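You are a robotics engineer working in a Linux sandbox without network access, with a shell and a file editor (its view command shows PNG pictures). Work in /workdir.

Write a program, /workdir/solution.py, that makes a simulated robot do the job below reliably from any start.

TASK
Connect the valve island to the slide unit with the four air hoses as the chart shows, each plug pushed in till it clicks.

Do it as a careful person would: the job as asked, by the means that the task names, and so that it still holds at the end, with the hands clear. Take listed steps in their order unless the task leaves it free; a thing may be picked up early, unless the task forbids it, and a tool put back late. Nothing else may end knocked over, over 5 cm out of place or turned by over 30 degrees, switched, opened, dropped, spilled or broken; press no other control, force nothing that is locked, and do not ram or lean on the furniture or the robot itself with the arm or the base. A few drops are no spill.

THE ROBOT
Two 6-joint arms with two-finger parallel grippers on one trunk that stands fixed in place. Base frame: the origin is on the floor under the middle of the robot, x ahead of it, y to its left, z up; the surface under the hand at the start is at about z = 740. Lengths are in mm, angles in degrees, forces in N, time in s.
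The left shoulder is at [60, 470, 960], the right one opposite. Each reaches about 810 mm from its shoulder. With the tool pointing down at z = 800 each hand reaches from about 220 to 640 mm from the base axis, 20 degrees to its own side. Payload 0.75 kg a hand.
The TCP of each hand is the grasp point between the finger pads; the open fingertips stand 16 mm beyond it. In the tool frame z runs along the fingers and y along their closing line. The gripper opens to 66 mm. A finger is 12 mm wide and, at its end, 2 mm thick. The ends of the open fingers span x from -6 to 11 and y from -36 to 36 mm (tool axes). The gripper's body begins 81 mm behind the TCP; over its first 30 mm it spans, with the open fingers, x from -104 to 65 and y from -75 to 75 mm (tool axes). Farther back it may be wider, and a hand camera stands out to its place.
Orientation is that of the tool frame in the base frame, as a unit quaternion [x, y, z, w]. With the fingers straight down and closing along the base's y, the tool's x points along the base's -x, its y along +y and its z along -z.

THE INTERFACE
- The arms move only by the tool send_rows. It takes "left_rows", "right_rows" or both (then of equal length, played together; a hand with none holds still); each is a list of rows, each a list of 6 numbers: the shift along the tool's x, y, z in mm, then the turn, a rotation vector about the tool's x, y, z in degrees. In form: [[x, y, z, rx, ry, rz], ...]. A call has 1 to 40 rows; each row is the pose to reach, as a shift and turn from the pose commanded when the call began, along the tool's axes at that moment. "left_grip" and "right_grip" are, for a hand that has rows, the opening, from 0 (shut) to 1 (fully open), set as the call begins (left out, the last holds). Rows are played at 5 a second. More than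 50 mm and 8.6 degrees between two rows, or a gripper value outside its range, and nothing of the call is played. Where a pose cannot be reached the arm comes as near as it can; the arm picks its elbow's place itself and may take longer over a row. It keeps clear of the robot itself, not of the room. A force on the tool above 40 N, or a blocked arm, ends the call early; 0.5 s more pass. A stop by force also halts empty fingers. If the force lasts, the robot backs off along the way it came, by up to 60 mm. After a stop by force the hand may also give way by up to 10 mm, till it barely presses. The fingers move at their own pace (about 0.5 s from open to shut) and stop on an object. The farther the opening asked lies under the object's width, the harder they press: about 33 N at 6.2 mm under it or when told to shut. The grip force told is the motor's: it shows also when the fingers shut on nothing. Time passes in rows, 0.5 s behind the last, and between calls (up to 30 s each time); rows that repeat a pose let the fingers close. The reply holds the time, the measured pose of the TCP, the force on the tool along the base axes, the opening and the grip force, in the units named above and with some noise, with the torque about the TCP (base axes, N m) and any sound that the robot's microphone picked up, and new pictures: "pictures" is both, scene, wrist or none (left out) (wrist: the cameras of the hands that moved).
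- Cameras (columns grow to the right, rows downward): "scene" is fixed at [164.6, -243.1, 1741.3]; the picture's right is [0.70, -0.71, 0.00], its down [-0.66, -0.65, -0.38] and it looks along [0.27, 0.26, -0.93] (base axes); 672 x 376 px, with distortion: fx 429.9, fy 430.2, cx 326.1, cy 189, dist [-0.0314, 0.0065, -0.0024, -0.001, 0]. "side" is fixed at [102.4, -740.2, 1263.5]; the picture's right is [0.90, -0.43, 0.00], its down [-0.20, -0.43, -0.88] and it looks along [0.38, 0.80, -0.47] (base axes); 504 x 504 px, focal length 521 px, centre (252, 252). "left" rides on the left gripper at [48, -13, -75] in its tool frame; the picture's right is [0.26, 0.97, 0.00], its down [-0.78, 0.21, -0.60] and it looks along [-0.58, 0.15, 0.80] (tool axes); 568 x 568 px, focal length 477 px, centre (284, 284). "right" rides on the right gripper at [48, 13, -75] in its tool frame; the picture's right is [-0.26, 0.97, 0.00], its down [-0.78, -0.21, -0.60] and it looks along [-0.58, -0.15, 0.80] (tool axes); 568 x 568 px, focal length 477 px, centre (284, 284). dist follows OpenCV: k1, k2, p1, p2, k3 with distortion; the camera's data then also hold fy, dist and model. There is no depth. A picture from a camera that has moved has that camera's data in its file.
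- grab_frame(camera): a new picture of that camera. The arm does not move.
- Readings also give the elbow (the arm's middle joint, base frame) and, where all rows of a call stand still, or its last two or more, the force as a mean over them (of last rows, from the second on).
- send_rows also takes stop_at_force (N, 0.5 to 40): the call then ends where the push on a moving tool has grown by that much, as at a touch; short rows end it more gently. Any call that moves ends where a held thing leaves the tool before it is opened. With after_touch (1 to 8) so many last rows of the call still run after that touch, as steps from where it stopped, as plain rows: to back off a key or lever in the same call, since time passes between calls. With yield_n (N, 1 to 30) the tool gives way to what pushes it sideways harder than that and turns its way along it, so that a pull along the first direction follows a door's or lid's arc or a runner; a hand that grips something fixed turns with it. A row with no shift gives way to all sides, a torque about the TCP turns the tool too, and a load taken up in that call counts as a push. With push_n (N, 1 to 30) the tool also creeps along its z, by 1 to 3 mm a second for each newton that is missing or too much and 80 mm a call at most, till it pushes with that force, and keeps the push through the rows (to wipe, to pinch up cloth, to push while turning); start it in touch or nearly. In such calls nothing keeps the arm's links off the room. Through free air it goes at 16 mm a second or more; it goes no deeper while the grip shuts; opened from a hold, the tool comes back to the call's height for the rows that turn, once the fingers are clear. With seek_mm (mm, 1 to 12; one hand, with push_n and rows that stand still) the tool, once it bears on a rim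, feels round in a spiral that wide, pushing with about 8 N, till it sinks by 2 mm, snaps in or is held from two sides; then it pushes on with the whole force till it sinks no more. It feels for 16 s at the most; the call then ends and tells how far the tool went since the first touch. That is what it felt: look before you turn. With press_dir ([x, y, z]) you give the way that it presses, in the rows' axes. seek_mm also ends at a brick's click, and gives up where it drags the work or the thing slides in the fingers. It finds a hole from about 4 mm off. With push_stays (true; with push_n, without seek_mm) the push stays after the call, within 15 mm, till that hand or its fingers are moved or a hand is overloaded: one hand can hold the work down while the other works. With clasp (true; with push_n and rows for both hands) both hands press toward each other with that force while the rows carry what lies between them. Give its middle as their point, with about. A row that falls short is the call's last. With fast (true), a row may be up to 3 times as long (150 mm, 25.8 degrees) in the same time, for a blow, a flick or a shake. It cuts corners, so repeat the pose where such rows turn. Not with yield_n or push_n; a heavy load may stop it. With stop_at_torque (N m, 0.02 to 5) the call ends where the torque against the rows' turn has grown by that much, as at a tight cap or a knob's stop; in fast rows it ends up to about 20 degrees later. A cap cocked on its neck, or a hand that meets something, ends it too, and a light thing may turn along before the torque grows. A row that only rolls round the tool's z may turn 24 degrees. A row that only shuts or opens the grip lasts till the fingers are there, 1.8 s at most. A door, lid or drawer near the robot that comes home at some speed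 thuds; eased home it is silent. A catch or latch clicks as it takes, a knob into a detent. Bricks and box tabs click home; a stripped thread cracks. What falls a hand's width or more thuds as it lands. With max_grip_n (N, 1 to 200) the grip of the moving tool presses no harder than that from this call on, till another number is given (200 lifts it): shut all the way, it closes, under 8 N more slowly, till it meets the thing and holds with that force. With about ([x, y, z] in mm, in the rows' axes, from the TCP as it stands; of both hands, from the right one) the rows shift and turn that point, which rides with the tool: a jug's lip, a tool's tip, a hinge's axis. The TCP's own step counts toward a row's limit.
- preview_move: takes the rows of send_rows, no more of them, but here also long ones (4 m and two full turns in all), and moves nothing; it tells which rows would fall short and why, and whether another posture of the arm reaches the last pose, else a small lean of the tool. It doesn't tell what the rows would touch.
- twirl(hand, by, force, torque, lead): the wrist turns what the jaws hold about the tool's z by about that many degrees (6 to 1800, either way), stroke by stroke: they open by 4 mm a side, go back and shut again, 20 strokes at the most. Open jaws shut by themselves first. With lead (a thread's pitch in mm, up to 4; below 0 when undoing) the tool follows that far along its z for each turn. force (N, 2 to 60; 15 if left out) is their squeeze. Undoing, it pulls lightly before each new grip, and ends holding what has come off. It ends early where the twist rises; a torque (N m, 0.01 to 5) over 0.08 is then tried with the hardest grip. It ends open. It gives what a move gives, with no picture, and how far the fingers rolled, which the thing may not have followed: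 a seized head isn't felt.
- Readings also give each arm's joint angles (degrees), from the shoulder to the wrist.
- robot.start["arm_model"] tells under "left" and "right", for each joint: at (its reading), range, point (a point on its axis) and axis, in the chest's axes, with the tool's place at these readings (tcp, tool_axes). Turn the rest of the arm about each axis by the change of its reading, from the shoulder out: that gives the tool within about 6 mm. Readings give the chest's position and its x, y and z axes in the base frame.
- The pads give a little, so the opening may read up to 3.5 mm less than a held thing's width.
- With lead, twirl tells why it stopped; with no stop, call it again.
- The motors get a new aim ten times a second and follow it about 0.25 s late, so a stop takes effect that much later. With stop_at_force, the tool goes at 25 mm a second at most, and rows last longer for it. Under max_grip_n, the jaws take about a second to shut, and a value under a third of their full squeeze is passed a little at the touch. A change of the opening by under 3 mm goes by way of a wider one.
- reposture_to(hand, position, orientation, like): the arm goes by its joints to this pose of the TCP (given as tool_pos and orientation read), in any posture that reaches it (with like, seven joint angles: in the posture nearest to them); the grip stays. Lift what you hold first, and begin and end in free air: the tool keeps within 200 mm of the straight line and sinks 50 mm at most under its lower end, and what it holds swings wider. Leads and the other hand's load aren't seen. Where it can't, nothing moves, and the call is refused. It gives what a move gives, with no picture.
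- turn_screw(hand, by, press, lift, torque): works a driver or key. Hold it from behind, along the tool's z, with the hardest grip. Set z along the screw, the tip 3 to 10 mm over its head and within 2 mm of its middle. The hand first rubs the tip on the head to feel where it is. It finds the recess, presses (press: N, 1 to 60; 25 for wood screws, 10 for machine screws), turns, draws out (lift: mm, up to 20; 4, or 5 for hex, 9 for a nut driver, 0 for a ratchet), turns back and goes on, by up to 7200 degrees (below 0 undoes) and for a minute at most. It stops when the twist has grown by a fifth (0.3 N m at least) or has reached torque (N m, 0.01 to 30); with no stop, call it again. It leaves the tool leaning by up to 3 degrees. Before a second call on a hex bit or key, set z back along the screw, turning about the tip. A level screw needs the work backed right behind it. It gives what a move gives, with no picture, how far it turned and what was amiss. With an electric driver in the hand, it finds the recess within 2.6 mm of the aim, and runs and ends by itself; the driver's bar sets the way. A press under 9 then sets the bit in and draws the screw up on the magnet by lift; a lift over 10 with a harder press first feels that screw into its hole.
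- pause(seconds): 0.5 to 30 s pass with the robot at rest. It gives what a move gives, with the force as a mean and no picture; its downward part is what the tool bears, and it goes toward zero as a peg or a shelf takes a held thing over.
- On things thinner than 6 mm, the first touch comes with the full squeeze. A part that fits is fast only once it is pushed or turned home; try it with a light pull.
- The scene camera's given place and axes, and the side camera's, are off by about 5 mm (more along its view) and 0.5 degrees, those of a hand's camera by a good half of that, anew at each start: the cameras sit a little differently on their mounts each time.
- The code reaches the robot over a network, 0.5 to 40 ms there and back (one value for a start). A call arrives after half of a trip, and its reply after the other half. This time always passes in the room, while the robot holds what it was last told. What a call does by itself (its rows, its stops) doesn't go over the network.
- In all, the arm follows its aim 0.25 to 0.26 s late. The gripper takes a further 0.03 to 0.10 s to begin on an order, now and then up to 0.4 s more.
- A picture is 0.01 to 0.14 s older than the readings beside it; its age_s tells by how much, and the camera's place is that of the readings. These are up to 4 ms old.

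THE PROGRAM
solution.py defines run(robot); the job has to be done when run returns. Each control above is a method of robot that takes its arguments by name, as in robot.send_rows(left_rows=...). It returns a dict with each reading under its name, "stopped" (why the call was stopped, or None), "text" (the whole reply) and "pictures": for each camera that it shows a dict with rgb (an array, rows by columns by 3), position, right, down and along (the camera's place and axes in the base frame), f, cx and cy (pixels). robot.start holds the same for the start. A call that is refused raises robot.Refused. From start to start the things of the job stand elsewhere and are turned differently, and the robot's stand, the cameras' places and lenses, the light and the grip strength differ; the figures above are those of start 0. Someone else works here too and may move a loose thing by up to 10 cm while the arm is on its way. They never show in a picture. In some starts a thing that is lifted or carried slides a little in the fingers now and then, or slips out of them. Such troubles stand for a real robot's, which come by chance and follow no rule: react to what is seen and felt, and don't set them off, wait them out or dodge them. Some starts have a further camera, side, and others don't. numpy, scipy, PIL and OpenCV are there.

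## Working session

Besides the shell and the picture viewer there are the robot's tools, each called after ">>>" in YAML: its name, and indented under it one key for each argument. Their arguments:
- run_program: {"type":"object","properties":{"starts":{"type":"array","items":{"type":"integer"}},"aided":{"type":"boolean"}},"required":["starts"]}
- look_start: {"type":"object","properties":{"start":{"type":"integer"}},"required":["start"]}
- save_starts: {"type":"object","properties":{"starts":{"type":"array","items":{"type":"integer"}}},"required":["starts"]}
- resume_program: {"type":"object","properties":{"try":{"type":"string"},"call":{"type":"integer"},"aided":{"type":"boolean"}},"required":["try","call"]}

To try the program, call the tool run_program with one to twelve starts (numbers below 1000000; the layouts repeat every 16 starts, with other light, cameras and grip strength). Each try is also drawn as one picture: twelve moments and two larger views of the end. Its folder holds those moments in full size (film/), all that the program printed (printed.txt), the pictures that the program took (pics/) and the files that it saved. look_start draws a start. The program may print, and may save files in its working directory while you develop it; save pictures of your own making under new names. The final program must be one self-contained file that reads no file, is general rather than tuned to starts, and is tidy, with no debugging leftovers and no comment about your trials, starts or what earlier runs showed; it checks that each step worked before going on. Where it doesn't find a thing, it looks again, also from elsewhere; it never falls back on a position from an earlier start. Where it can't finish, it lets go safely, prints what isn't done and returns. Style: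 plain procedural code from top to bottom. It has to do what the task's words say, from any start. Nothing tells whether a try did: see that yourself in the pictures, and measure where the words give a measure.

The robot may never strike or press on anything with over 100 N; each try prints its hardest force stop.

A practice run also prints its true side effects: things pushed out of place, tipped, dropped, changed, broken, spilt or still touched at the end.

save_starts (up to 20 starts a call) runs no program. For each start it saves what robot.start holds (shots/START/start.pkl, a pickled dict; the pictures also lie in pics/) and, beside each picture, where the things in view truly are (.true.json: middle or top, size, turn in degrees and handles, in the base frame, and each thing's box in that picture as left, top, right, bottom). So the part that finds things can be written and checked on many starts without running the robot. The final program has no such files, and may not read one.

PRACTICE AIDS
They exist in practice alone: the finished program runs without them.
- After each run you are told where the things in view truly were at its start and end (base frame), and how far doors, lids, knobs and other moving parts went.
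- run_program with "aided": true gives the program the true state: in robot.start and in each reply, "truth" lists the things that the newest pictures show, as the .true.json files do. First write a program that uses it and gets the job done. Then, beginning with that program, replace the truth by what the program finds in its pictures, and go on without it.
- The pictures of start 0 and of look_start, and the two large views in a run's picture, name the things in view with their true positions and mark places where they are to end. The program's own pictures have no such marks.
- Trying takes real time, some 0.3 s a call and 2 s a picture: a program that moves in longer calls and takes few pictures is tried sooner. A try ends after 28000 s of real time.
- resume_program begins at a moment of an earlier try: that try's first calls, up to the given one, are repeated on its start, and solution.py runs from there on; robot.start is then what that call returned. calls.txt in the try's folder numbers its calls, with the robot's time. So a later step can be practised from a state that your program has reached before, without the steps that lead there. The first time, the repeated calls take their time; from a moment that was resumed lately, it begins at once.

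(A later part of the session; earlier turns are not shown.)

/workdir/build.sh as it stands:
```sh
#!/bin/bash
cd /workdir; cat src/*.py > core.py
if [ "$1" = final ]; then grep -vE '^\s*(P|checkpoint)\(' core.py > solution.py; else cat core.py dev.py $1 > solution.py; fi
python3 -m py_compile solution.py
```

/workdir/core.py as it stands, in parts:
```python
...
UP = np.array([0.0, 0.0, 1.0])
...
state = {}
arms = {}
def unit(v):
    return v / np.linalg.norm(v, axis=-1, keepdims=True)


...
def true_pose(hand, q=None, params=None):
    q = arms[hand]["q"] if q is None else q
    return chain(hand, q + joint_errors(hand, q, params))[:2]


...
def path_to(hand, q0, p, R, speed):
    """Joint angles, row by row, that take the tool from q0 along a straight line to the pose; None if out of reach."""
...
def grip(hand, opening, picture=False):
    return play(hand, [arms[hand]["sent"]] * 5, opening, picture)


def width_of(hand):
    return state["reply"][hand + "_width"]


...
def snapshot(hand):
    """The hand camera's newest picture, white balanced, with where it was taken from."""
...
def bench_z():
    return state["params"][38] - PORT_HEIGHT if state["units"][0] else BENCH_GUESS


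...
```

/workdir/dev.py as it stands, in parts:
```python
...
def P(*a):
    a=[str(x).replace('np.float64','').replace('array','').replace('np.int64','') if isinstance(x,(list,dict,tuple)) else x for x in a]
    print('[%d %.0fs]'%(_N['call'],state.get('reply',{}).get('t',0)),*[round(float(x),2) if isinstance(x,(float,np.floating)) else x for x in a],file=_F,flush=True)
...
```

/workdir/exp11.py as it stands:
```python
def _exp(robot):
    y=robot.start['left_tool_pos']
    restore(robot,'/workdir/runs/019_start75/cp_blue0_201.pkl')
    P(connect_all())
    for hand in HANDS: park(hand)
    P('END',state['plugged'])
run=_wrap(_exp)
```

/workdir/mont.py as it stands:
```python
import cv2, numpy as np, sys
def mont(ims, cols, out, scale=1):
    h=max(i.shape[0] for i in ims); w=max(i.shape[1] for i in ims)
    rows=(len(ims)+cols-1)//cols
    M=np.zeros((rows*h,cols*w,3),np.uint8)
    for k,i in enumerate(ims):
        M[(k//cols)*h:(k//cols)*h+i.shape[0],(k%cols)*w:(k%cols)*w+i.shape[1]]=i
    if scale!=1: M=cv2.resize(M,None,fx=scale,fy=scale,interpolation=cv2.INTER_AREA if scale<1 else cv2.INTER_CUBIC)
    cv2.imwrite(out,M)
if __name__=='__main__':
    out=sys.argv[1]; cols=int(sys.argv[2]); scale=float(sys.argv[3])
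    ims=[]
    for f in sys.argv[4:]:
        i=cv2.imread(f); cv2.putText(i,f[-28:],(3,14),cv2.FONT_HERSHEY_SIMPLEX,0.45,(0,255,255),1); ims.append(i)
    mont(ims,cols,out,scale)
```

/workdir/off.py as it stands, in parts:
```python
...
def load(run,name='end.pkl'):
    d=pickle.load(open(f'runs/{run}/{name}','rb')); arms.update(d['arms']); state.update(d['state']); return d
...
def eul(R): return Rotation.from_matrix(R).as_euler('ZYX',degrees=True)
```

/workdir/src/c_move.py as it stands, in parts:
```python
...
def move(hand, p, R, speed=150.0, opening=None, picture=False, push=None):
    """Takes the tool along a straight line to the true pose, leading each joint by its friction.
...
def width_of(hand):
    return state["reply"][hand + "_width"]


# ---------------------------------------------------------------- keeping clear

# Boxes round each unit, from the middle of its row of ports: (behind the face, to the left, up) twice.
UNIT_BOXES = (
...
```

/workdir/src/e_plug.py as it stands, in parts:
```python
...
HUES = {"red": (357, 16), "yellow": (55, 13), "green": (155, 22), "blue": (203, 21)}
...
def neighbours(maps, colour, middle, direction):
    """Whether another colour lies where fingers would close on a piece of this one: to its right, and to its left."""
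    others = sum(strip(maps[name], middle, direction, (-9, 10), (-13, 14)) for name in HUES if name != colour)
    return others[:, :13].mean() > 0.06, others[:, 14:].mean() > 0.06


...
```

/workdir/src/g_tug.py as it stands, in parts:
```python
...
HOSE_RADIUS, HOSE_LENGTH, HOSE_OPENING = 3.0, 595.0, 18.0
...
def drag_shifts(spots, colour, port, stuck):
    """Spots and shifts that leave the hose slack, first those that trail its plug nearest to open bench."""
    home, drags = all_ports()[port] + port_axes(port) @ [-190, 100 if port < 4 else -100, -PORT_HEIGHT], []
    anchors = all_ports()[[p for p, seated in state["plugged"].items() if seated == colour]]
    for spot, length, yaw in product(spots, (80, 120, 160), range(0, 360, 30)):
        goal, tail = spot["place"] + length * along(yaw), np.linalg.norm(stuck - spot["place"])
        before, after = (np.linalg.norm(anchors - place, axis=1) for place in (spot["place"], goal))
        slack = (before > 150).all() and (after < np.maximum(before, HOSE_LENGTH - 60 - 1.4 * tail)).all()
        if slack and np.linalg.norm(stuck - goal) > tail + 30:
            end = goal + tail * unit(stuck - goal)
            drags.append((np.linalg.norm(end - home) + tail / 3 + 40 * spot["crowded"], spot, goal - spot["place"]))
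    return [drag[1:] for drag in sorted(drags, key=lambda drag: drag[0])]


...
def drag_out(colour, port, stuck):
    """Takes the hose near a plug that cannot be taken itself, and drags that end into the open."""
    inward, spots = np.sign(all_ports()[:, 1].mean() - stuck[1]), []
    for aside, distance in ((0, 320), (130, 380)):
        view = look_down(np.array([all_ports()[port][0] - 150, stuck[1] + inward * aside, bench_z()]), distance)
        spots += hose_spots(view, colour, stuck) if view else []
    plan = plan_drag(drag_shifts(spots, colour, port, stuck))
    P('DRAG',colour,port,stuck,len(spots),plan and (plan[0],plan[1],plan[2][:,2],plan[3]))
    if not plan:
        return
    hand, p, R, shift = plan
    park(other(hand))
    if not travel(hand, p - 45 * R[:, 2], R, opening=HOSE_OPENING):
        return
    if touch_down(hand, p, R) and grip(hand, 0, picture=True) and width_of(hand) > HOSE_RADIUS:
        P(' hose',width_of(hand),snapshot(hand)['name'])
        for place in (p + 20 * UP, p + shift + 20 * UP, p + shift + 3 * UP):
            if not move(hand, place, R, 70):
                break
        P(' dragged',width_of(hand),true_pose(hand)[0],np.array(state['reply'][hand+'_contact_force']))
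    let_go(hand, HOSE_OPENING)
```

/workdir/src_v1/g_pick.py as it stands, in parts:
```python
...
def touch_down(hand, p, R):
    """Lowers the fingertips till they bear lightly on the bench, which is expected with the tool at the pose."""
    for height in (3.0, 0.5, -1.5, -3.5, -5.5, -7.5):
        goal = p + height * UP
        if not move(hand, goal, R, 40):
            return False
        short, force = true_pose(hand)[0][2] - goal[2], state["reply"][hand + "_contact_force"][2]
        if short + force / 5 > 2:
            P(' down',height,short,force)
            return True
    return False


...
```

```bash
cd /workdir && grep -E "locate|PLAN|DRAG|hose|dragged|SEATED|put down|TEXT|hover|gripped|no " runs/020_start75/out.txt | cut -c1-210 | head -70; ls runs/020_start75/snap | grep png | tr '\n' ' '
```

```text
[202 523s] locate blue [548.66  18.7  744.69] 0202_l [(([548.83,  18.49, 744.65]), 28, False)]
[202 523s] PLAN blue 0 False None
[204 528s] DRAG blue 0 [548.83  18.49 744.65] 43 ('right', ([435.08, -63.06, 753.86]), ([ 0.,  0., -1.]), ([-138.56,   80.  ,    0.  ]))
[214 557s] locate blue [548.83  18.49 744.65] 0214_l [(([547.82,  18.8 , 744.65]), 27, False)]
[214 557s] PLAN blue 0 False None
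[216 563s] DRAG blue 0 [547.82  18.8  744.65] 43 ('right', ([468.27, -35.88, 755.4 ]), ([ 0.21,  0.15, -0.97]), ([-138.56,   80.  ,    0.  ]))
[226 592s] locate blue [547.82  18.8  744.65] 0226_l [(([547.97,  19.95, 744.65]), 29, False)]
[226 592s] PLAN blue 0 False None
[228 598s] DRAG blue 0 [547.97  19.95 744.65] 47 ('right', ([476.07, -31.73, 755.4 ]), ([ 0.21,  0.15, -0.97]), ([-138.56,   80.  ,    0.  ]))
[238 626s] locate blue [547.97  19.95 744.65] 0238_l [(([547.45,  20.91, 744.65]), 31, False)]
[238 626s] PLAN blue 0 False None
[240 632s] DRAG blue 0 [547.45  20.91 744.65] 49 ('right', ([481.52, -28.88, 755.4 ]), ([ 0.21,  0.15, -0.97]), ([-138.56,   80.  ,    0.  ]))
[250 660s] locate blue [547.45  20.91 744.65] 0250_l [(([547.38,  22.71, 744.65]), 35, False)]
[250 660s] PLAN blue 0 False None
[252 666s] DRAG blue 0 [547.38  22.71 744.65] 52 ('right', ([466.46, -37.65, 755.4 ]), ([ 0.19,  0.17, -0.97]), ([-138.56,   80.  ,    0.  ]))
[261 691s] locate blue [ 532.21 -481.73  744.66] 0261_r [(([ 532.67, -480.72,  744.65]), -81, False)]
[261 691s] PLAN blue 7 True {'hand': 'right', 'tilt': 25, 'twist': 0, 'roll': 0, 'opening': 21.0, 'merit': (4.9127605389912805)}
[262 697s] hover 0262_r [ 0.8   0.72 -0.18] 6.3 [ 1.41 -1.55 -0.16] 1.0
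[263 698s] hover 0263_r [-0.22  0.19 -0.06] 6.24 [ 0.4  -1.25 -0.12] 1.0
[268 707s] gripped 13.4 [ 0.77 -0.84 12.52]
[282 739s] TEXT ['heard: snap']
[284 744s] SEATED 7 right attempt 0 met [ 0.54 -0.12]
[288 756s] locate blue [547.38  22.71 744.65] 0288_l [(([546.88,  22.62, 744.65]), 30, False)]
[288 756s] PLAN blue 0 False None
[290 761s] DRAG blue 0 [546.88  22.62 744.65] 42 ('right', ([464.85, -37.11, 755.4 ]), ([ 0.19,  0.18, -0.97]), ([-120.,    0.,    0.]))
[300 790s] locate blue [546.88  22.62 744.65] 0300_l [(([546.62,  23.02, 744.65]), 30, False)]
[300 790s] PLAN blue 0 False None
[302 796s] DRAG blue 0 [546.62  23.02 744.65] 40 ('right', ([458.86, -40.5 , 755.4 ]), ([ 0.19,  0.18, -0.97]), ([-80.,   0.,   0.]))
[312 825s] locate blue [546.62  23.02 744.65] 0312_l [(([545.84,  22.66, 744.65]), 30, False)]
[312 825s] PLAN blue 0 False None
[314 831s] DRAG blue 0 [545.84  22.66 744.65] 40 ('right', ([458.2 , -38.98, 755.4 ]), ([ 0.19,  0.18, -0.97]), ([-80.,   0.,   0.]))
[324 860s] locate blue [545.84  22.66 744.65] 0324_l [(([545.59,  22.73, 744.65]), 29, False)]
[324 860s] PLAN blue 0 False None
[326 866s] DRAG blue 0 [545.59  22.73 744.65] 40 ('right', ([475.74, -30.07, 755.4 ]), ([ 0.21,  0.15, -0.97]), ([-160.,    0.,    0.]))
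[336 894s] locate blue [545.59  22.73 744.65] 0336_l [(([545.54,  23.59, 744.65]), 32, False)]
[336 894s] PLAN blue 0 False None
[338 900s] DRAG blue 0 [545.54  23.59 744.65] 40 ('right', ([464.74, -35.12, 755.4 ]), ([ 0.2 ,  0.17, -0.97]), ([-120.,    0.,    0.]))
[348 930s] locate blue [545.54  23.59 744.65] 0348_l [(([545.34,  23.35, 744.66]), 31, False)]
[348 930s] PLAN blue 0 False None
[350 935s] DRAG blue 0 [545.34  23.35 744.66] 41 ('right', ([461.25, -37.27, 755.4 ]), ([ 0.19,  0.17, -0.97]), ([-120.,    0.,    0.]))
[360 964s] locate blue [545.34  23.35 744.66] 0360_l [(([544.17,  23.22, 744.65]), 27, False)]
[360 964s] PLAN blue 0 False {'hand': 'left', 'tilt': 40, 'twist': 180, 'roll': -40, 'opening': 18.0, 'merit': (-0.5709052037359514)}
[361 971s] hover 0361_l [-0.5   0.04 -0.1 ] 6.39 [-1.98 -0.2  -1.76] 0.68
[362 972s] hover 0362_l [-0.08 -0.17 -0.01] 6.37 [-0.09  0.28  0.07] 0.87
[368 983s] no touch 3.92
[370 992s] locate blue [543.59  23.08 744.54] 0370_l [(([544.09,  23.25, 744.65]), 27, False)]
[370 992s] PLAN blue 0 False {'hand': 'left', 'tilt': 40, 'twist': 180, 'roll': -40, 'opening': 18.0, 'merit': (-0.5671423726213884)}
[371 998s] hover 0371_l [-0.54 -0.2  -0.08] 6.4 [-1.93 -0.19 -1.52] 0.66
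[372 1000s] hover 0372_l [ 0.42  0.16 -0.01] 6.39 [-0.16  0.18  0.09] 0.89
[378 1011s] no touch 3.61
[380 1019s] locate blue [543.98  23.21 744.56] 0380_l [(([544.29,  23.18, 744.65]), 27, False)]
[380 1019s] PLAN blue 0 False {'hand': 'left', 'tilt': 40, 'twist': 180, 'roll': -40, 'opening': 18.0, 'merit': (-0.5927164908965272)}
[382 1025s] DRAG blue 0 [544.29  23.18 744.65] 39 ('right', ([472.38, -29.64, 755.4 ]), ([ 0.21,  0.15, -0.97]), ([-160.,    0.,    0.]))
[392 1054s] locate blue [544.29  23.18 744.65] 0392_l [(([544.44,  24.05, 744.66]), 32, False)]
[392 1054s] PLAN blue 0 False None
[394 1059s] DRAG blue 0 [544.44  24.05 744.66] 42 ('right', ([469.78, -27.87, 755.4 ]), ([ 0.2 ,  0.16, -0.97]), ([-120.,    0.,    0.]))
0202_l.png 0203_l.png 0204_l.png 0214_l.png 0215_l.png 0216_l.png 0226_l.png 0227_l.png 0228_l.png 0238_l.png 0239_l.png 0240_l.png 0250_l.png 0251_l.png 0252_l.png 0261_r.png 0262_r.png 0263_r.png 0268_r.png 0271_r.png 0272_r.png 0288_l.png 0289_l.png 0290_l.png 0300_l.png 0301_l.png 0302_l.png 0312_l.png 0313_l.png 0314_l.png 0324_l.png 0325_l.png 0326_l.png 0336_l.png 0337_l.png 0338_l.png 0348_l.png 0349_l.png 0350_l.png 0360_l.png 0361_l.png 0362_l.png 0370_l.png 0371_l.png 0372_l.png 0380_l.png 0381_l.png 0382_l.png 0392_l.png 0393_l.png 0394_l.png 0404_l.png 0406_r.png 
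```

```bash
cd /workdir && sed -n 1,22p runs/020_start75/out.txt | cut -c1-200; grep -E " down|landed" runs/020_start75/out.txt; python3 - <<'E'
import pickle,numpy as np
np.set_printoptions(suppress=True,precision=2,linewidth=200)
from off import *
d=load('020_start75')
for m in d['moves'][:14]:
    h=m[0]; print(h,true_pose(h,m[2])[0],true_pose(h,m[4])[0],m[8][:3],bench_z())
E
```

```text
[201 520s] CHECKPOINT blue0_201 201
[202 523s] locate blue [548.66  18.7  744.69] 0202_l [(([548.83,  18.49, 744.65]), 28, False)]
[202 523s] PLAN blue 0 False None
[204 528s] DRAG blue 0 [548.83  18.49 744.65] 43 ('right', ([435.08, -63.06, 753.86]), ([ 0.,  0., -1.]), ([-138.56,   80.  ,    0.  ]))
[209 543s]  down -1.5 1.57 4.4
[212 549s] CHECKPOINT blue0_212 212
[214 557s] locate blue [548.83  18.49 744.65] 0214_l [(([547.82,  18.8 , 744.65]), 27, False)]
[214 557s] PLAN blue 0 False None
[216 563s] DRAG blue 0 [547.82  18.8  744.65] 43 ('right', ([468.27, -35.88, 755.4 ]), ([ 0.21,  0.15, -0.97]), ([-138.56,   80.  ,    0.  ]))
[221 577s]  down -1.5 1.83 3.2
[224 584s] CHECKPOINT blue0_224 224
[226 592s] locate blue [547.82  18.8  744.65] 0226_l [(([547.97,  19.95, 744.65]), 29, False)]
[226 592s] PLAN blue 0 False None
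[228 598s] DRAG blue 0 [547.97  19.95 744.65] 47 ('right', ([476.07, -31.73, 755.4 ]), ([ 0.21,  0.15, -0.97]), ([-138.56,   80.  ,    0.  ]))
[233 612s]  down -1.5 1.45 6.2
[236 618s] CHECKPOINT blue0_236 236
[238 626s] locate blue [547.97  19.95 744.65] 0238_l [(([547.45,  20.91, 744.65]), 31, False)]
[238 626s] PLAN blue 0 False None
[240 632s] DRAG blue 0 [547.45  20.91 744.65] 49 ('right', ([481.52, -28.88, 755.4 ]), ([ 0.21,  0.15, -0.97]), ([-138.56,   80.  ,    0.  ]))
[245 646s]  down -1.5 1.87 1.6
[248 652s] CHECKPOINT blue0_248 248
[250 660s] locate blue [547.45  20.91 744.65] 0250_l [(([547.38,  22.71, 744.65]), 35, False)]
[209 543s]  down -1.5 1.57 4.4
[221 577s]  down -1.5 1.83 3.2
[233 612s]  down -1.5 1.45 6.2
[245 646s]  down -1.5 1.87 1.6
[257 680s]  down -1.5 1.55 5.7
[266 704s]  down -1.5 1.14 4.9
[266 704s] landed [-0.03 -0.92 -0.36] height -0.36
[295 776s]  down -1.5 1.66 5.4
[307 810s]  down -1.5 1.87 5.1
[319 845s]  down -1.5 2.0 4.0
[331 880s]  down -1.5 1.61 7.4
[343 914s]  down -1.5 1.63 4.8
[355 950s]  down -1.5 1.72 10.6
[387 1039s]  down -1.5 1.61 6.2
[399 1074s]  down -1.5 1.73 4.3
left [480.73  82.46 967.8 ] [480.26  82.84 966.32] [-4.4  3.5 -1.1] 738.1647089205062
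left [385.32  56.13 963.86] [384.74  55.98 963.76] [ 2.8 -2.3  0.1] 738.1647089205062
left [325.63  14.12 982.94] [326.67  14.03 983.57] [ 2.4 -3.3  0.2] 738.1647089205062
left [300. 470. 980.] [300.85 469.99 981.11] [2.5 0.9 0.6] 738.1647089205062
right [435.08 -63.06 798.86] [435.19 -63.32 799.31] [-3.  -2.8  1.2] 738.1647089205062
right [435.08 -63.06 756.86] [434.6  -63.6  755.93] [0.2 1.6 0.7] 738.1647089205062
right [435.08 -63.06 754.36] [435.53 -61.97 755.38] [-1.7 -1.7  1.2] 738.1647089205062
right [435.08 -63.06 752.36] [435.66 -61.89 753.93] [0.  1.4 4.4] 738.1647089205062
right [433.16 -60.53 798.99] [433.4  -60.91 797.71] [ 0.7  0.  -1.5] 738.1647089205062
right [ 300. -470.  980.] [ 299.68 -469.1   981.37] [ 2.3 -0.3  0.8] 738.1647089205062
left [480.9   82.25 967.76] [480.52  82.45 967.6 ] [-3.3  4.1 -0.6] 738.1647089205062
left [385.32  56.44 963.86] [385.64  57.18 963.3 ] [ 4.  -4.5  0.6] 738.1647089205062
left [325.63  14.44 982.94] [325.88  14.04 983.72] [ 1.9 -3.8  0.8] 738.1647089205062
left [300. 470. 980.] [300.69 471.46 982.59] [ 3.3 -0.5 -0.1] 738.1647089205062
```

```bash
cd /workdir && ls runs/020_start75/pics | head -12 | tr '\n' ' '; ls runs/020_start75/; sed -n 1,14p runs/020_start75/calls.txt | cut -c1-200;  python3 mont.py v/a.png 3 0.9 $(ls runs/020_start75/pics/*right*.png | head -4) runs/020_start75/snap/0203_l.png runs/020_start75/snap/0204_l.png
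```

```text
243_left.json 243_left.png 244_left.json 244_left.png 245_left.json 245_left.png 246_left.json 246_left.png 252_right.json 252_right.png 257_left.json 257_left.png calls.txt
cp_blue0_201.pkl
cp_blue0_212.pkl
cp_blue0_224.pkl
cp_blue0_236.pkl
cp_blue0_248.pkl
cp_blue0_286.pkl
cp_blue0_298.pkl
cp_blue0_310.pkl
cp_blue0_322.pkl
cp_blue0_334.pkl
cp_blue0_346.pkl
cp_blue0_358.pkl
cp_blue0_369.pkl
cp_blue0_379.pkl
cp_blue0_390.pkl
cp_blue7_260.pkl
end.pkl
film
film.png
out.txt
pics
printed.txt
snap
solution.py
1 0.8 s reposture_to
2 1.5 s reposture_to
3 4.0 s send_rows
4 6.8 s send_rows
5 10.7 s send_rows
6 15.1 s send_rows
7 20.1 s send_rows
8 23.6 s send_rows
9 27.6 s send_rows
10 31.4 s send_rows
11 36.7 s send_rows
12 41.0 s send_rows
13 43.7 s send_rows
14 48.2 s send_rows
```

View /workdir/v/a.png

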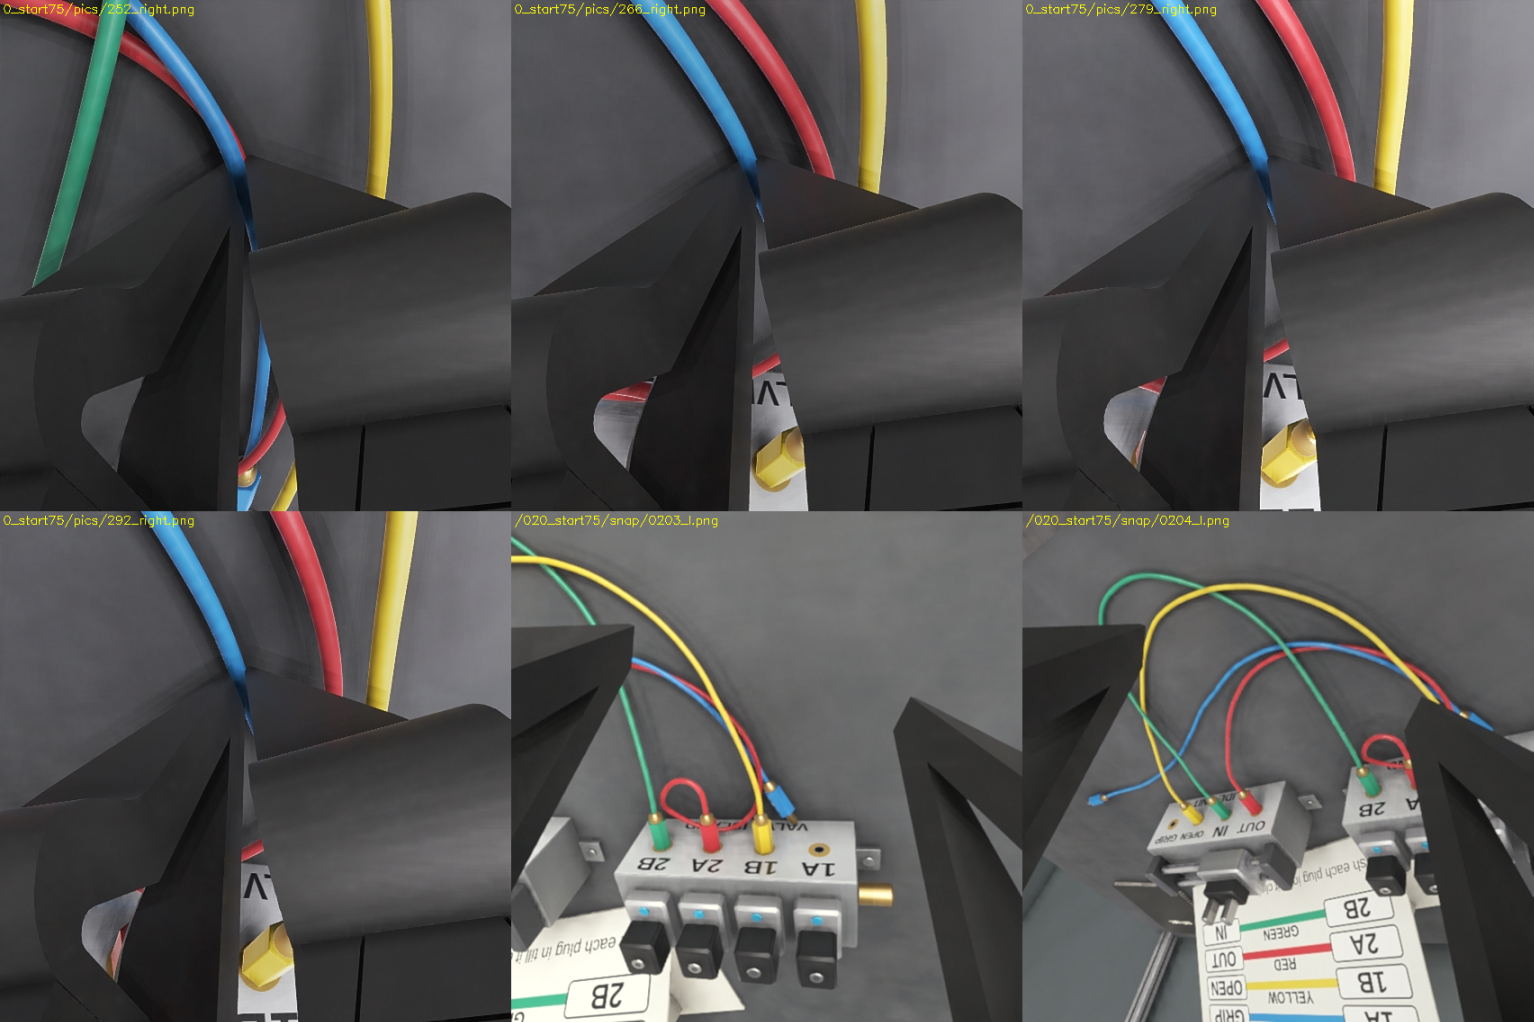

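```bash
cd /workdir && python3 - <<'E'
def sub(f,a,b):
    s=open('/workdir/src/'+f).read(); assert s.count(a)==1,(f,a,s.count(a)); open('/workdir/src/'+f,'w').write(s.replace(a,b))
sub('g_tug.py',''' and grip(hand, 0, picture=True) and width_of(hand) > HOSE_RADIUS:
        P(' hose',width_of(hand),snapshot(hand)['name'])''',''' and grip(hand, 0):
        P(' hose',width_of(hand),state['reply'][hand+'_grip_force'])''')
E
./build.sh exp11.py
```

```text
(no output)
```

>>> resume_program:
  try: "019_start75"
  call: 201

```text
start 75: the program ran to its end; ended at 734 s after 91 calls; force stops 0; side effects: none; picture: runs/021_start75/film.png
truly, at the start (base frame, mm): blue air hose middle [520.0, -189.0, 743.0]; blue plug middle [506.0, 108.0, 746.0], turned -177.0 degrees; blue plug middle [536.0, -486.0, 746.0], turned -174.0 degrees; yellow air hose middle [369.0, -80.0, 743.0]; yellow plug middle [419.0, 213.0, 746.0], turned 167.0 degrees; yellow plug middle [321.0, -374.0, 746.0], turned 167.0 degrees; red air hose middle [500.0, -30.0, 743.0]; red plug middle [475.0, 265.0, 746.0], turned -178.0 degrees; red plug middle [550.0, -322.0, 746.0], turned -176.0 degrees; green air hose middle [441.0, -240.0, 743.0]; green plug middle [452.0, 57.0, 746.0], turned 174.0 degrees; green plug middle [430.0, -537.0, 746.0], turned 174.0 degrees
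truly, at the end (base frame, mm): blue air hose middle [451.0, -154.0, 754.0]; blue plug middle [567.0, 51.0, 780.0], turned 88.0 degrees; blue plug middle [567.0, -351.0, 779.0], turned -133.0 degrees; yellow air hose middle [431.0, -153.0, 754.0]; yellow plug middle [567.0, 7.0, 780.0], turned -88.0 degrees; yellow plug middle [567.0, -307.0, 780.0], turned 93.0 degrees; red air hose middle [499.0, -79.0, 756.0]; red plug middle [567.0, -37.0, 780.0], turned -90.0 degrees; red plug middle [566.0, -219.0, 780.0], turned -177.0 degrees; green air hose middle [417.0, -183.0, 755.0]; green plug middle [567.0, -81.0, 780.0], turned 24.0 degrees; green plug middle [567.0, -263.0, 780.0], turned 91.0 degrees
```

```bash
cd /workdir && grep -E "locate|PLAN|DRAG|hose|dragged|SEATED|put down|TEXT|gripped|no |CHECK |END" runs/021_start75/out.txt | cut -c1-210 | head -40; ls runs/021_start75/snap | grep png | tr '\n' ' '
```

```text
[202 523s] locate blue [548.66  18.7  744.69] 0202_l [(([548.83,  18.5 , 744.65]), 28, False)]
[202 523s] PLAN blue 0 False None
[204 528s] DRAG blue 0 [548.83  18.5  744.65] 40 ('right', ([438.19, -59.17, 753.86]), ([ 0.,  0., -1.]), ([-138.56,   80.  ,    0.  ]))
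[210 544s]  hose 2.7 33.1
[212 546s] TEXT ['stopped in row 15 (right hand): the arm was blocked; the commanded pose is now the measured one']
[212 550s]  dragged 2.6 [397.33 -44.62 771.64] [ 1.4 -1.3  0.3]
[217 562s] locate blue [548.83  18.5  744.65] 0217_l [(([518.5 ,  19.7 , 744.64]), 27, False)]
[217 562s] PLAN blue 0 True {'hand': 'left', 'tilt': 30, 'twist': 0, 'roll': -20, 'opening': 18.0, 'merit': (3.1156140586465573)}
[224 578s] gripped 11.4 [-3.31  3.23 17.74]
[253 635s] TEXT ['heard: snap']
[255 640s] SEATED 0 left attempt 2 met [-0.49 -0.22]
[259 652s] locate blue [ 532.21 -481.73  744.66] 0259_r [(([ 523.4 , -449.26,  744.65]), -66, False)]
[259 652s] PLAN blue 7 True {'hand': 'right', 'tilt': 25, 'twist': 0, 'roll': 10, 'opening': 21.0, 'merit': (4.4127605389912805)}
[267 669s] gripped 13.3 [ 1.35 -1.8  13.89]
[282 703s] TEXT ['heard: snap']
[284 708s] SEATED 7 right attempt 0 met [ 0.28 -0.67]
[291 730s] CHECK {} {}
[292 734s] END {4: 'red', 3: 'green', 6: 'yellow', 5: 'green', 2: 'red', 1: 'yellow', 0: 'blue', 7: 'blue'}
0202_l.png 0203_l.png 0204_l.png 0217_l.png 0218_l.png 0219_l.png 0224_l.png 0226_l.png 0227_l.png 0235_l.png 0243_l.png 0259_r.png 0260_r.png 0261_r.png 0267_r.png 0270_r.png 0271_r.png 0288_l.png 0290_r.png 0291_r.png 
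```

```bash
cd /workdir && python3 - <<'E'
from off import *
d=load('021_start75')
for m in d['moves'][4:12]:
    h=m[0]; print(h,m[1],m[2],true_pose(h,m[2])[0],true_pose(h,m[4])[0],eul(true_pose(h,m[2])[1]))
m=d['moves'][8]; p,R=true_pose('right',m[2]); 
print(arms['right']['range'].T)
path=path_to('right',m[4],p+[-138.56,80,0],R,70); print(len(path)); print(path[::3]); print(true_pose('right',path[::3])[0])
E
sed -n 208,216p runs/021_start75/calls.txt; ls runs/021_start75/film
```

```text
right [ -0.7  -21.48 126.37   1.09  74.21   0.2 ] [46.73 52.35 55.88  1.18 71.13 -0.12] [438.19 -59.17 798.86] [438.78 -59.07 799.56] [-132.35    0.    180.  ]
right [46.71 52.33 55.77  1.12 71.16  0.04] [46.73 56.33 56.53  1.18 66.5  -0.12] [438.19 -59.17 756.86] [438.71 -59.2  757.9 ] [-132.35    0.    180.  ]
right [46.71 56.18 56.61  1.12 66.42  0.03] [46.73 56.59 56.52  1.18 66.25 -0.12] [438.19 -59.17 754.36] [437.92 -59.22 754.58] [-132.35    0.    180.  ]
right [46.74 56.57 56.52  1.22 66.34 -0.49] [46.73 56.8  56.51  1.18 66.05 -0.12] [438.19 -59.17 752.36] [438.85 -58.41 753.93] [-132.35    0.    180.  ]
right [47.14 56.6  56.6   1.08 65.79  0.04] [46.73 54.62 56.45  1.18 68.28 -0.12] [438.19 -59.17 773.86] [437.38 -59.05 771.23] [-132.35    0.    180.  ]
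right [52.91 52.12 62.03 -1.15 66.32 12.65] [53.09 48.22 60.42 -1.06 71.82 12.59] [387.55 -36.24 816.37] [381.53 -25.72 827.29] [-138.01   -0.64 -177.68]
right [54.1  47.53 59.59 -0.63 72.1  12.73] [ -0.64 -20.49 125.93   1.18  73.95   0.15] [ 300. -470.  980.] [ 299.74 -470.04  980.29] [180.   0. 180.]
left [  0.27 -20.7  126.42  -0.71  72.35   0.63] [40.01 43.56 41.04  8.19 87.   11.33] [480.9   82.26 967.76] [482.65  81.57 964.28] [ 150.87    4.92 -169.96]
[[-175. -104.    2. -175. -105. -175.]
 [ 175.   70.  178.  175.  126.  175.]]
15
[[47.44 54.7  56.81  1.1  68.14  0.37]
 [51.18 53.56 58.98  1.11 67.6   4.16]
 [54.99 52.69 60.6   1.14 66.97  8.01]
 [58.84 52.1  61.64  1.16 66.28 11.91]
 [62.52 51.82 62.1   1.19 65.6  15.65]]
[[432.11 -55.96 771.34]
 [400.43 -37.45 771.99]
 [368.67 -19.   772.61]
 [336.86  -0.59 773.2 ]
 [306.41  16.94 773.74]]
208 541.1 s send_rows
209 542.8 s send_rows
210 544.5 s send_rows
211 546.5 s send_rows
212 549.8 s send_rows
213 551.5 s send_rows
214 553.7 s send_rows
215 554.4 s reposture_to
216 558.2 s send_rows
00_517s.png
01_545s.png
02_545s.png
03_575s.png
04_605s.png
05_605s.png
06_638s.png
07_638s.png
08_672s.png
09_708s.png
10_708s.png
11_734s.png
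```

```bash
cd /workdir && python3 - <<'E'
def sub(f,a,b):
    s=open('/workdir/src/'+f).read(); assert s.count(a)==1,(f,a,s.count(a)); open('/workdir/src/'+f,'w').write(s.replace(a,b))
sub('g_tug.py','''        for place in (p + 20 * UP, p + shift + 20 * UP, p + shift + 3 * UP):
            if not move(hand, place, R, 70):
                break
        P(' dragged',width_of(hand),true_pose(hand)[0],np.array(state['reply'][hand+'_contact_force']))
''','''        for place in np.linspace(p, p + shift, round(np.linalg.norm(shift) / 10) + 1):
            follows = move(hand, place + 15 * UP, R, 50, push=np.zeros(3))
            P(' dragged',width_of(hand),true_pose(hand)[0]-place,-force_on(hand) @ unit(shift))
            if not follows or -force_on(hand) @ unit(shift) > 9:
                break
        move(hand, true_pose(hand)[0] - 10 * UP, R, 50)
''')
sub('g_tug.py','40 * spot["crowded"]','60 * spot["crowded"]')
sub('e_plug.py','(-9, 10), (-13, 14)) for name in HUES if name != colour)','(-14, 15), (-13, 14)) for name in HUES if name != colour)')
sub('e_plug.py','others[:, :13].mean() > 0.06, others[:, 14:].mean() > 0.06','others[:, :13].mean() > 0.04, others[:, 14:].mean() > 0.04')
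sub('c_move.py','''    return state["reply"][hand + "_width"]
''','''    return state["reply"][hand + "_width"]


def force_on(hand):
    return np.array(state["reply"][hand + "_contact_force"])
''')
sub('g_pick.py','''        short, force = true_pose(hand)[0][2] - goal[2], state["reply"][hand + "_contact_force"][2]
        if short + force / 5 > 2:
            P(' down',height,short,force)
''','''        short = true_pose(hand)[0][2] - goal[2]
        if short + force_on(hand)[2] / 5 > 2:
            P(' down',height,short,force_on(hand)[2])
''')
E
sed -i "s#019_start75/cp_blue0_201#019_start74/cp_yellow1_174#" exp11.py; ./build.sh exp11.py
```

```text
(no output)
```

>>> resume_program:
  try: "019_start74"
  call: 174

```text
start 74: the program ran to its end; ended at 1036 s after 219 calls; force stops 0; side effects: none; picture: runs/022_start74/film.png
truly, at the start (base frame, mm): blue air hose middle [431.0, -146.0, 743.0]; blue plug middle [358.0, 142.0, 746.0], turned -139.0 degrees; blue plug middle [508.0, -434.0, 746.0], turned -175.0 degrees; yellow air hose middle [379.0, -80.0, 743.0]; yellow plug middle [418.0, 213.0, 746.0], turned 179.0 degrees; yellow plug middle [348.0, -375.0, 746.0], turned 174.0 degrees; red air hose middle [424.0, -228.0, 744.0]; red plug middle [383.0, 67.0, 747.0], turned -85.0 degrees; red plug middle [465.0, -522.0, 746.0], turned 180.0 degrees; green air hose middle [300.0, -192.0, 743.0]; green plug middle [294.0, 105.0, 746.0], turned 177.0 degrees; green plug middle [306.0, -489.0, 746.0], turned 177.0 degrees
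truly, at the end (base frame, mm): blue air hose middle [401.0, -204.0, 755.0]; blue plug middle [517.0, 1.0, 780.0], turned 89.0 degrees; blue plug middle [517.0, -401.0, 780.0], turned 90.0 degrees; yellow air hose middle [397.0, -192.0, 755.0]; yellow plug middle [517.0, -43.0, 780.0], turned -70.0 degrees; yellow plug middle [517.0, -357.0, 780.0], turned -91.0 degrees; red air hose middle [371.0, -162.0, 756.0]; red plug middle [517.0, -87.0, 780.0], turned 88.0 degrees; red plug middle [517.0, -269.0, 780.0], turned -111.0 degrees; green air hose middle [371.0, -190.0, 758.0]; green plug middle [517.0, -131.0, 780.0], turned -80.0 degrees; green plug middle [517.0, -313.0, 780.0], turned -91.0 degrees
```

```bash
cd /workdir && grep -E "locate|PLAN|DRAG|hose|dragged|SEATED|put down|TEXT|gripped|no |CHECK |END" runs/022_start74/out.txt | cut -c1-210 | head -60; ls runs/022_start74/snap | grep png | tr '\n' ' '
```

```text
[175 473s] locate yellow [523.17  11.47 747.55] 0175_l [(([522.49,  12.82, 747.53]), 92, True)]
[175 473s] PLAN yellow 1 False None
[177 478s] DRAG yellow 1 [522.49  12.82 747.53] 37 ('right', ([ 364.51, -131.03,  756.77]), ([ 0.,  0., -1.]), ([-40.  , -69.28,   0.  ]))
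[183 494s]  hose 2.2 33.0
[184 496s]  dragged 2.2 [-1.31 -2.17 12.67] 1.35
[185 498s]  dragged 2.2 [ 0.91 -0.55 14.82] 3.29
[186 500s]  dragged 2.2 [ 0.78 -0.22 15.03] 3.3
[187 502s]  dragged 2.2 [ 0.56  0.08 14.85] 3.44
[188 504s]  dragged 2.2 [ 0.2   0.12 14.68] 3.99
[189 506s]  dragged 2.2 [ 0.79 -0.33 15.29] 1.65
[190 508s]  dragged 2.2 [ 0.72  0.67 14.86] 2.53
[191 510s]  dragged 2.2 [ 0.94 -0.44 14.67] 2.29
[192 512s]  dragged 2.2 [ 1.05  0.19 15.62] 2.91
[196 521s] locate blue [ 512.7  -428.8   747.55] 0196_r [(([ 526.41, -456.79,  747.53]), -53, False)]
[196 521s] PLAN blue 7 False {'hand': 'right', 'tilt': 0, 'twist': 0, 'roll': 35, 'opening': 18.0, 'merit': (0.27206570714143075)}
[203 537s] gripped 11.9 [-0.46 -0.15 15.62]
[204 540s] put down [ 422.27 -474.48  747.57] -52.56 1
[209 553s] locate blue [ 423.22 -475.69  747.57] 0209_r [(([ 429.1 , -487.08,  747.54]), -45, False)]
[209 553s] PLAN blue 7 True {'hand': 'right', 'tilt': 25, 'twist': 0, 'roll': 0, 'opening': 21.0, 'merit': (4.787330535099841)}
[216 569s] gripped 13.5 [ 2.59 -1.35 11.83]
[228 597s] TEXT ['heard: snap']
[230 602s] SEATED 7 right attempt 0 met [ 0.1  -0.24]
[234 614s] locate yellow [522.49  12.82 747.53] 0234_l [(([499.64,  -9.4 , 747.56]), 62, True)]
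[234 614s] PLAN yellow 1 True {'hand': 'right', 'tilt': 30, 'twist': 0, 'roll': -20, 'opening': 18.0, 'merit': (3.904232102925229)}
[240 630s] gripped 0.0 [ 7.67  2.21 20.87]
[244 643s] locate blue [494.41  22.95 747.58] 0244_l [(([500.54,  25.24, 747.59]), 79, False)]
[244 643s] PLAN blue 0 False {'hand': 'right', 'tilt': 20, 'twist': 0, 'roll': -30, 'opening': 18.0, 'merit': (1.0947997957979163)}
[249 663s] locate blue [500.54  25.24 747.59] 0249_l [(([500.47,  25.26, 747.59]), 78, False)]
[249 663s] PLAN blue 0 False {'hand': 'right', 'tilt': 20, 'twist': 0, 'roll': -30, 'opening': 18.0, 'merit': (1.0663406711044965)}
[254 683s] locate blue [500.47  25.26 747.59] 0254_l [(([500.4 ,  25.49, 747.59]), 79, False)]
[254 683s] PLAN blue 0 False {'hand': 'right', 'tilt': 20, 'twist': 0, 'roll': -30, 'opening': 18.0, 'merit': (1.0971663863296832)}
[263 704s] gripped 13.5 [ 2.14  0.87 16.29]
[264 707s] put down [422.27  14.93 747.57] 77.68 1
[270 726s] locate blue [422.15  15.06 747.57] 0270_l [(([414.7 ,  31.54, 747.55]), 115, False)]
[270 726s] PLAN blue 0 True {'hand': 'right', 'tilt': 25, 'twist': 0, 'roll': -10, 'opening': 21.0, 'merit': (4.633333333333333)}
[272 731s] DRAG blue 0 [414.7   31.54 747.55] 42 ('right', ([431.41,  -5.24, 758.3 ]), ([-0.09,  0.24, -0.97]), ([-120.,    0.,    0.]))
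[278 749s]  hose 1.8 32.5
[279 751s]  dragged 1.8 [-1.18  0.55 13.61] 0.2
[280 753s]  dragged 1.8 [ 0.12  0.43 13.66] 3.6
[281 755s]  dragged 1.8 [-0.2   0.44 14.18] 3.5
[282 756s]  dragged 1.8 [ 0.14  0.34 14.86] 3.6
[283 758s]  dragged 1.8 [-0.09  0.75 14.22] 3.4
[284 760s]  dragged 1.8 [-0.22  0.77 14.29] 3.1
[285 762s]  dragged 1.8 [ 0.17  0.66 14.76] 1.7
[286 764s]  dragged 1.8 [ 0.13  0.81 14.6 ] 1.7
[287 766s]  dragged 1.8 [ 0.03 -0.09 14.57] 3.5
[288 768s]  dragged 1.8 [ 0.31  0.68 14.62] 1.1
[289 770s]  dragged 1.8 [ 0.53  0.38 14.16] 2.6
[290 772s]  dragged 1.8 [ 0.51 -0.12 14.67] 2.6
[291 773s]  dragged 1.8 [ 0.58 -0.11 14.81] 2.6
[296 789s] locate yellow [505.09  -8.34 747.61] 0296_l [(([505.24,  -8.68, 747.56]), 66, False)]
[296 789s] PLAN yellow 1 False {'hand': 'right', 'tilt': 20, 'twist': 0, 'roll': -30, 'opening': 18.0, 'merit': (1.2537499422267417)}
[304 809s] gripped 11.9 [ 1.12 -0.12 17.21]
[305 812s] put down [352.27 -13.25 747.57] 65.56 1
[311 830s] locate yellow [352.93 -13.08 747.57] 0311_l [(([355.81,   4.42, 747.56]), 83, False)]
[311 830s] PLAN yellow 1 True {'hand': 'right', 'tilt': 30, 'twist': 0, 'roll': 0, 'opening': 21.0, 'merit': (5.366666666666666)}
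[313 835s] DRAG yellow 1 [355.81   4.42 747.56] 38 ('left', ([352.86, -39.13, 757.01]), ([ 0.07, -0.25, -0.97]), ([ 60.  , 103.92,   0.  ]))
[319 851s]  hose 2.6 32.9
[320 853s]  dragged 2.6 [ 0.23  0.42 11.24] 1.98
[321 855s]  dragged 2.6 [-1.46  0.28 11.14] 2.82
0175_l.png 0176_l.png 0177_l.png 0196_r.png 0197_r.png 0198_r.png 0203_r.png 0209_r.png 0210_r.png 0211_r.png 0216_r.png 0218_r.png 0219_r.png 0234_l.png 0236_r.png 0237_r.png 0244_l.png 0246_r.png 0249_l.png 0251_r.png 0254_l.png 0256_r.png 0257_r.png 0263_r.png 0270_l.png 0271_l.png 0272_l.png 0296_l.png 0298_r.png 0299_r.png 0304_r.png 0311_l.png 0312_l.png 0313_l.png 0336_l.png 0337_l.png 0338_l.png 0340_r.png 0341_r.png 0346_r.png 0348_r.png 0349_r.png 0365_l.png 0367_r.png 0368_r.png 0373_r.png 0375_r.png 0376_r.png 0390_l.png 0392_r.png 
```

```bash
cd /workdir && sed -n '/^\[234 /,/^\[264 /p' runs/022_start74/out.txt | cut -c1-200; python3 mont.py v/a.png 3 0.9 runs/022_start74/snap/{0234_l,0237_r,0244_l,0246_r,0251_r,0256_r}.png
```

```text
[234 614s] locate yellow [522.49  12.82 747.53] 0234_l [(([499.64,  -9.4 , 747.56]), 62, True)]
[234 614s] PLAN yellow 1 True {'hand': 'right', 'tilt': 30, 'twist': 0, 'roll': -20, 'opening': 18.0, 'merit': (3.904232102925229)}
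[236 623s] hover 0236_r [-0.41 -1.66 -0.08] 6.41 [0.04 0.34 0.01] 0.85
[237 624s] hover 0237_r [-0.23 -0.21 -0.1 ] 6.31 [-0.11  0.38 -0.35] 0.82
[238 627s]  down 3.0 1.99 1.4
[238 627s] landed [0.41 1.09 4.99] height 5.0
[240 630s] gripped 0.0 [ 7.67  2.21 20.87]
[242 635s] CHECKPOINT blue0_242 242
[244 643s] locate blue [494.41  22.95 747.58] 0244_l [(([500.54,  25.24, 747.59]), 79, False)]
[244 643s] PLAN blue 0 False {'hand': 'right', 'tilt': 20, 'twist': 0, 'roll': -30, 'opening': 18.0, 'merit': (1.0947997957979163)}
[246 652s] hover 0246_r [ 0.47 -0.02  0.07] 6.59 [-0.08 -0.44  0.49] 0.38
[247 654s] CHECKPOINT blue0_247 247
[249 663s] locate blue [500.54  25.24 747.59] 0249_l [(([500.47,  25.26, 747.59]), 78, False)]
[249 663s] PLAN blue 0 False {'hand': 'right', 'tilt': 20, 'twist': 0, 'roll': -30, 'opening': 18.0, 'merit': (1.0663406711044965)}
[251 672s] hover 0251_r [0.49 0.03 0.05] 6.58 [-0.37  0.29  2.33] 0.38
[252 674s] CHECKPOINT blue0_252 252
[254 683s] locate blue [500.47  25.26 747.59] 0254_l [(([500.4 ,  25.49, 747.59]), 79, False)]
[254 683s] PLAN blue 0 False {'hand': 'right', 'tilt': 20, 'twist': 0, 'roll': -30, 'opening': 18.0, 'merit': (1.0971663863296832)}
[256 692s] hover 0256_r [-0.59 -0.22 -0.01] 6.51 [ 0.38 -0.62 -1.82] 0.45
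[257 694s] hover 0257_r [-0.43 -0.43 -0.03] 6.48 [0.24 0.12 0.08] 0.44
[261 701s]  down -3.5 3.51 10.6
[261 701s] landed [0.92 1.72 0.01] height -0.01
[263 704s] gripped 13.5 [ 2.14  0.87 16.29]
[263 704s]  hold 0263_r [ 1.26 -0.1  16.79] tilt 20.0 tip [-22.23  -0.03  25.35] w 13.5 change [ 1.   -0.1  -0.17 -0.66  0.04  0.16] score 28.73
[264 707s] put down [422.27  14.93 747.57] 77.68 1
```

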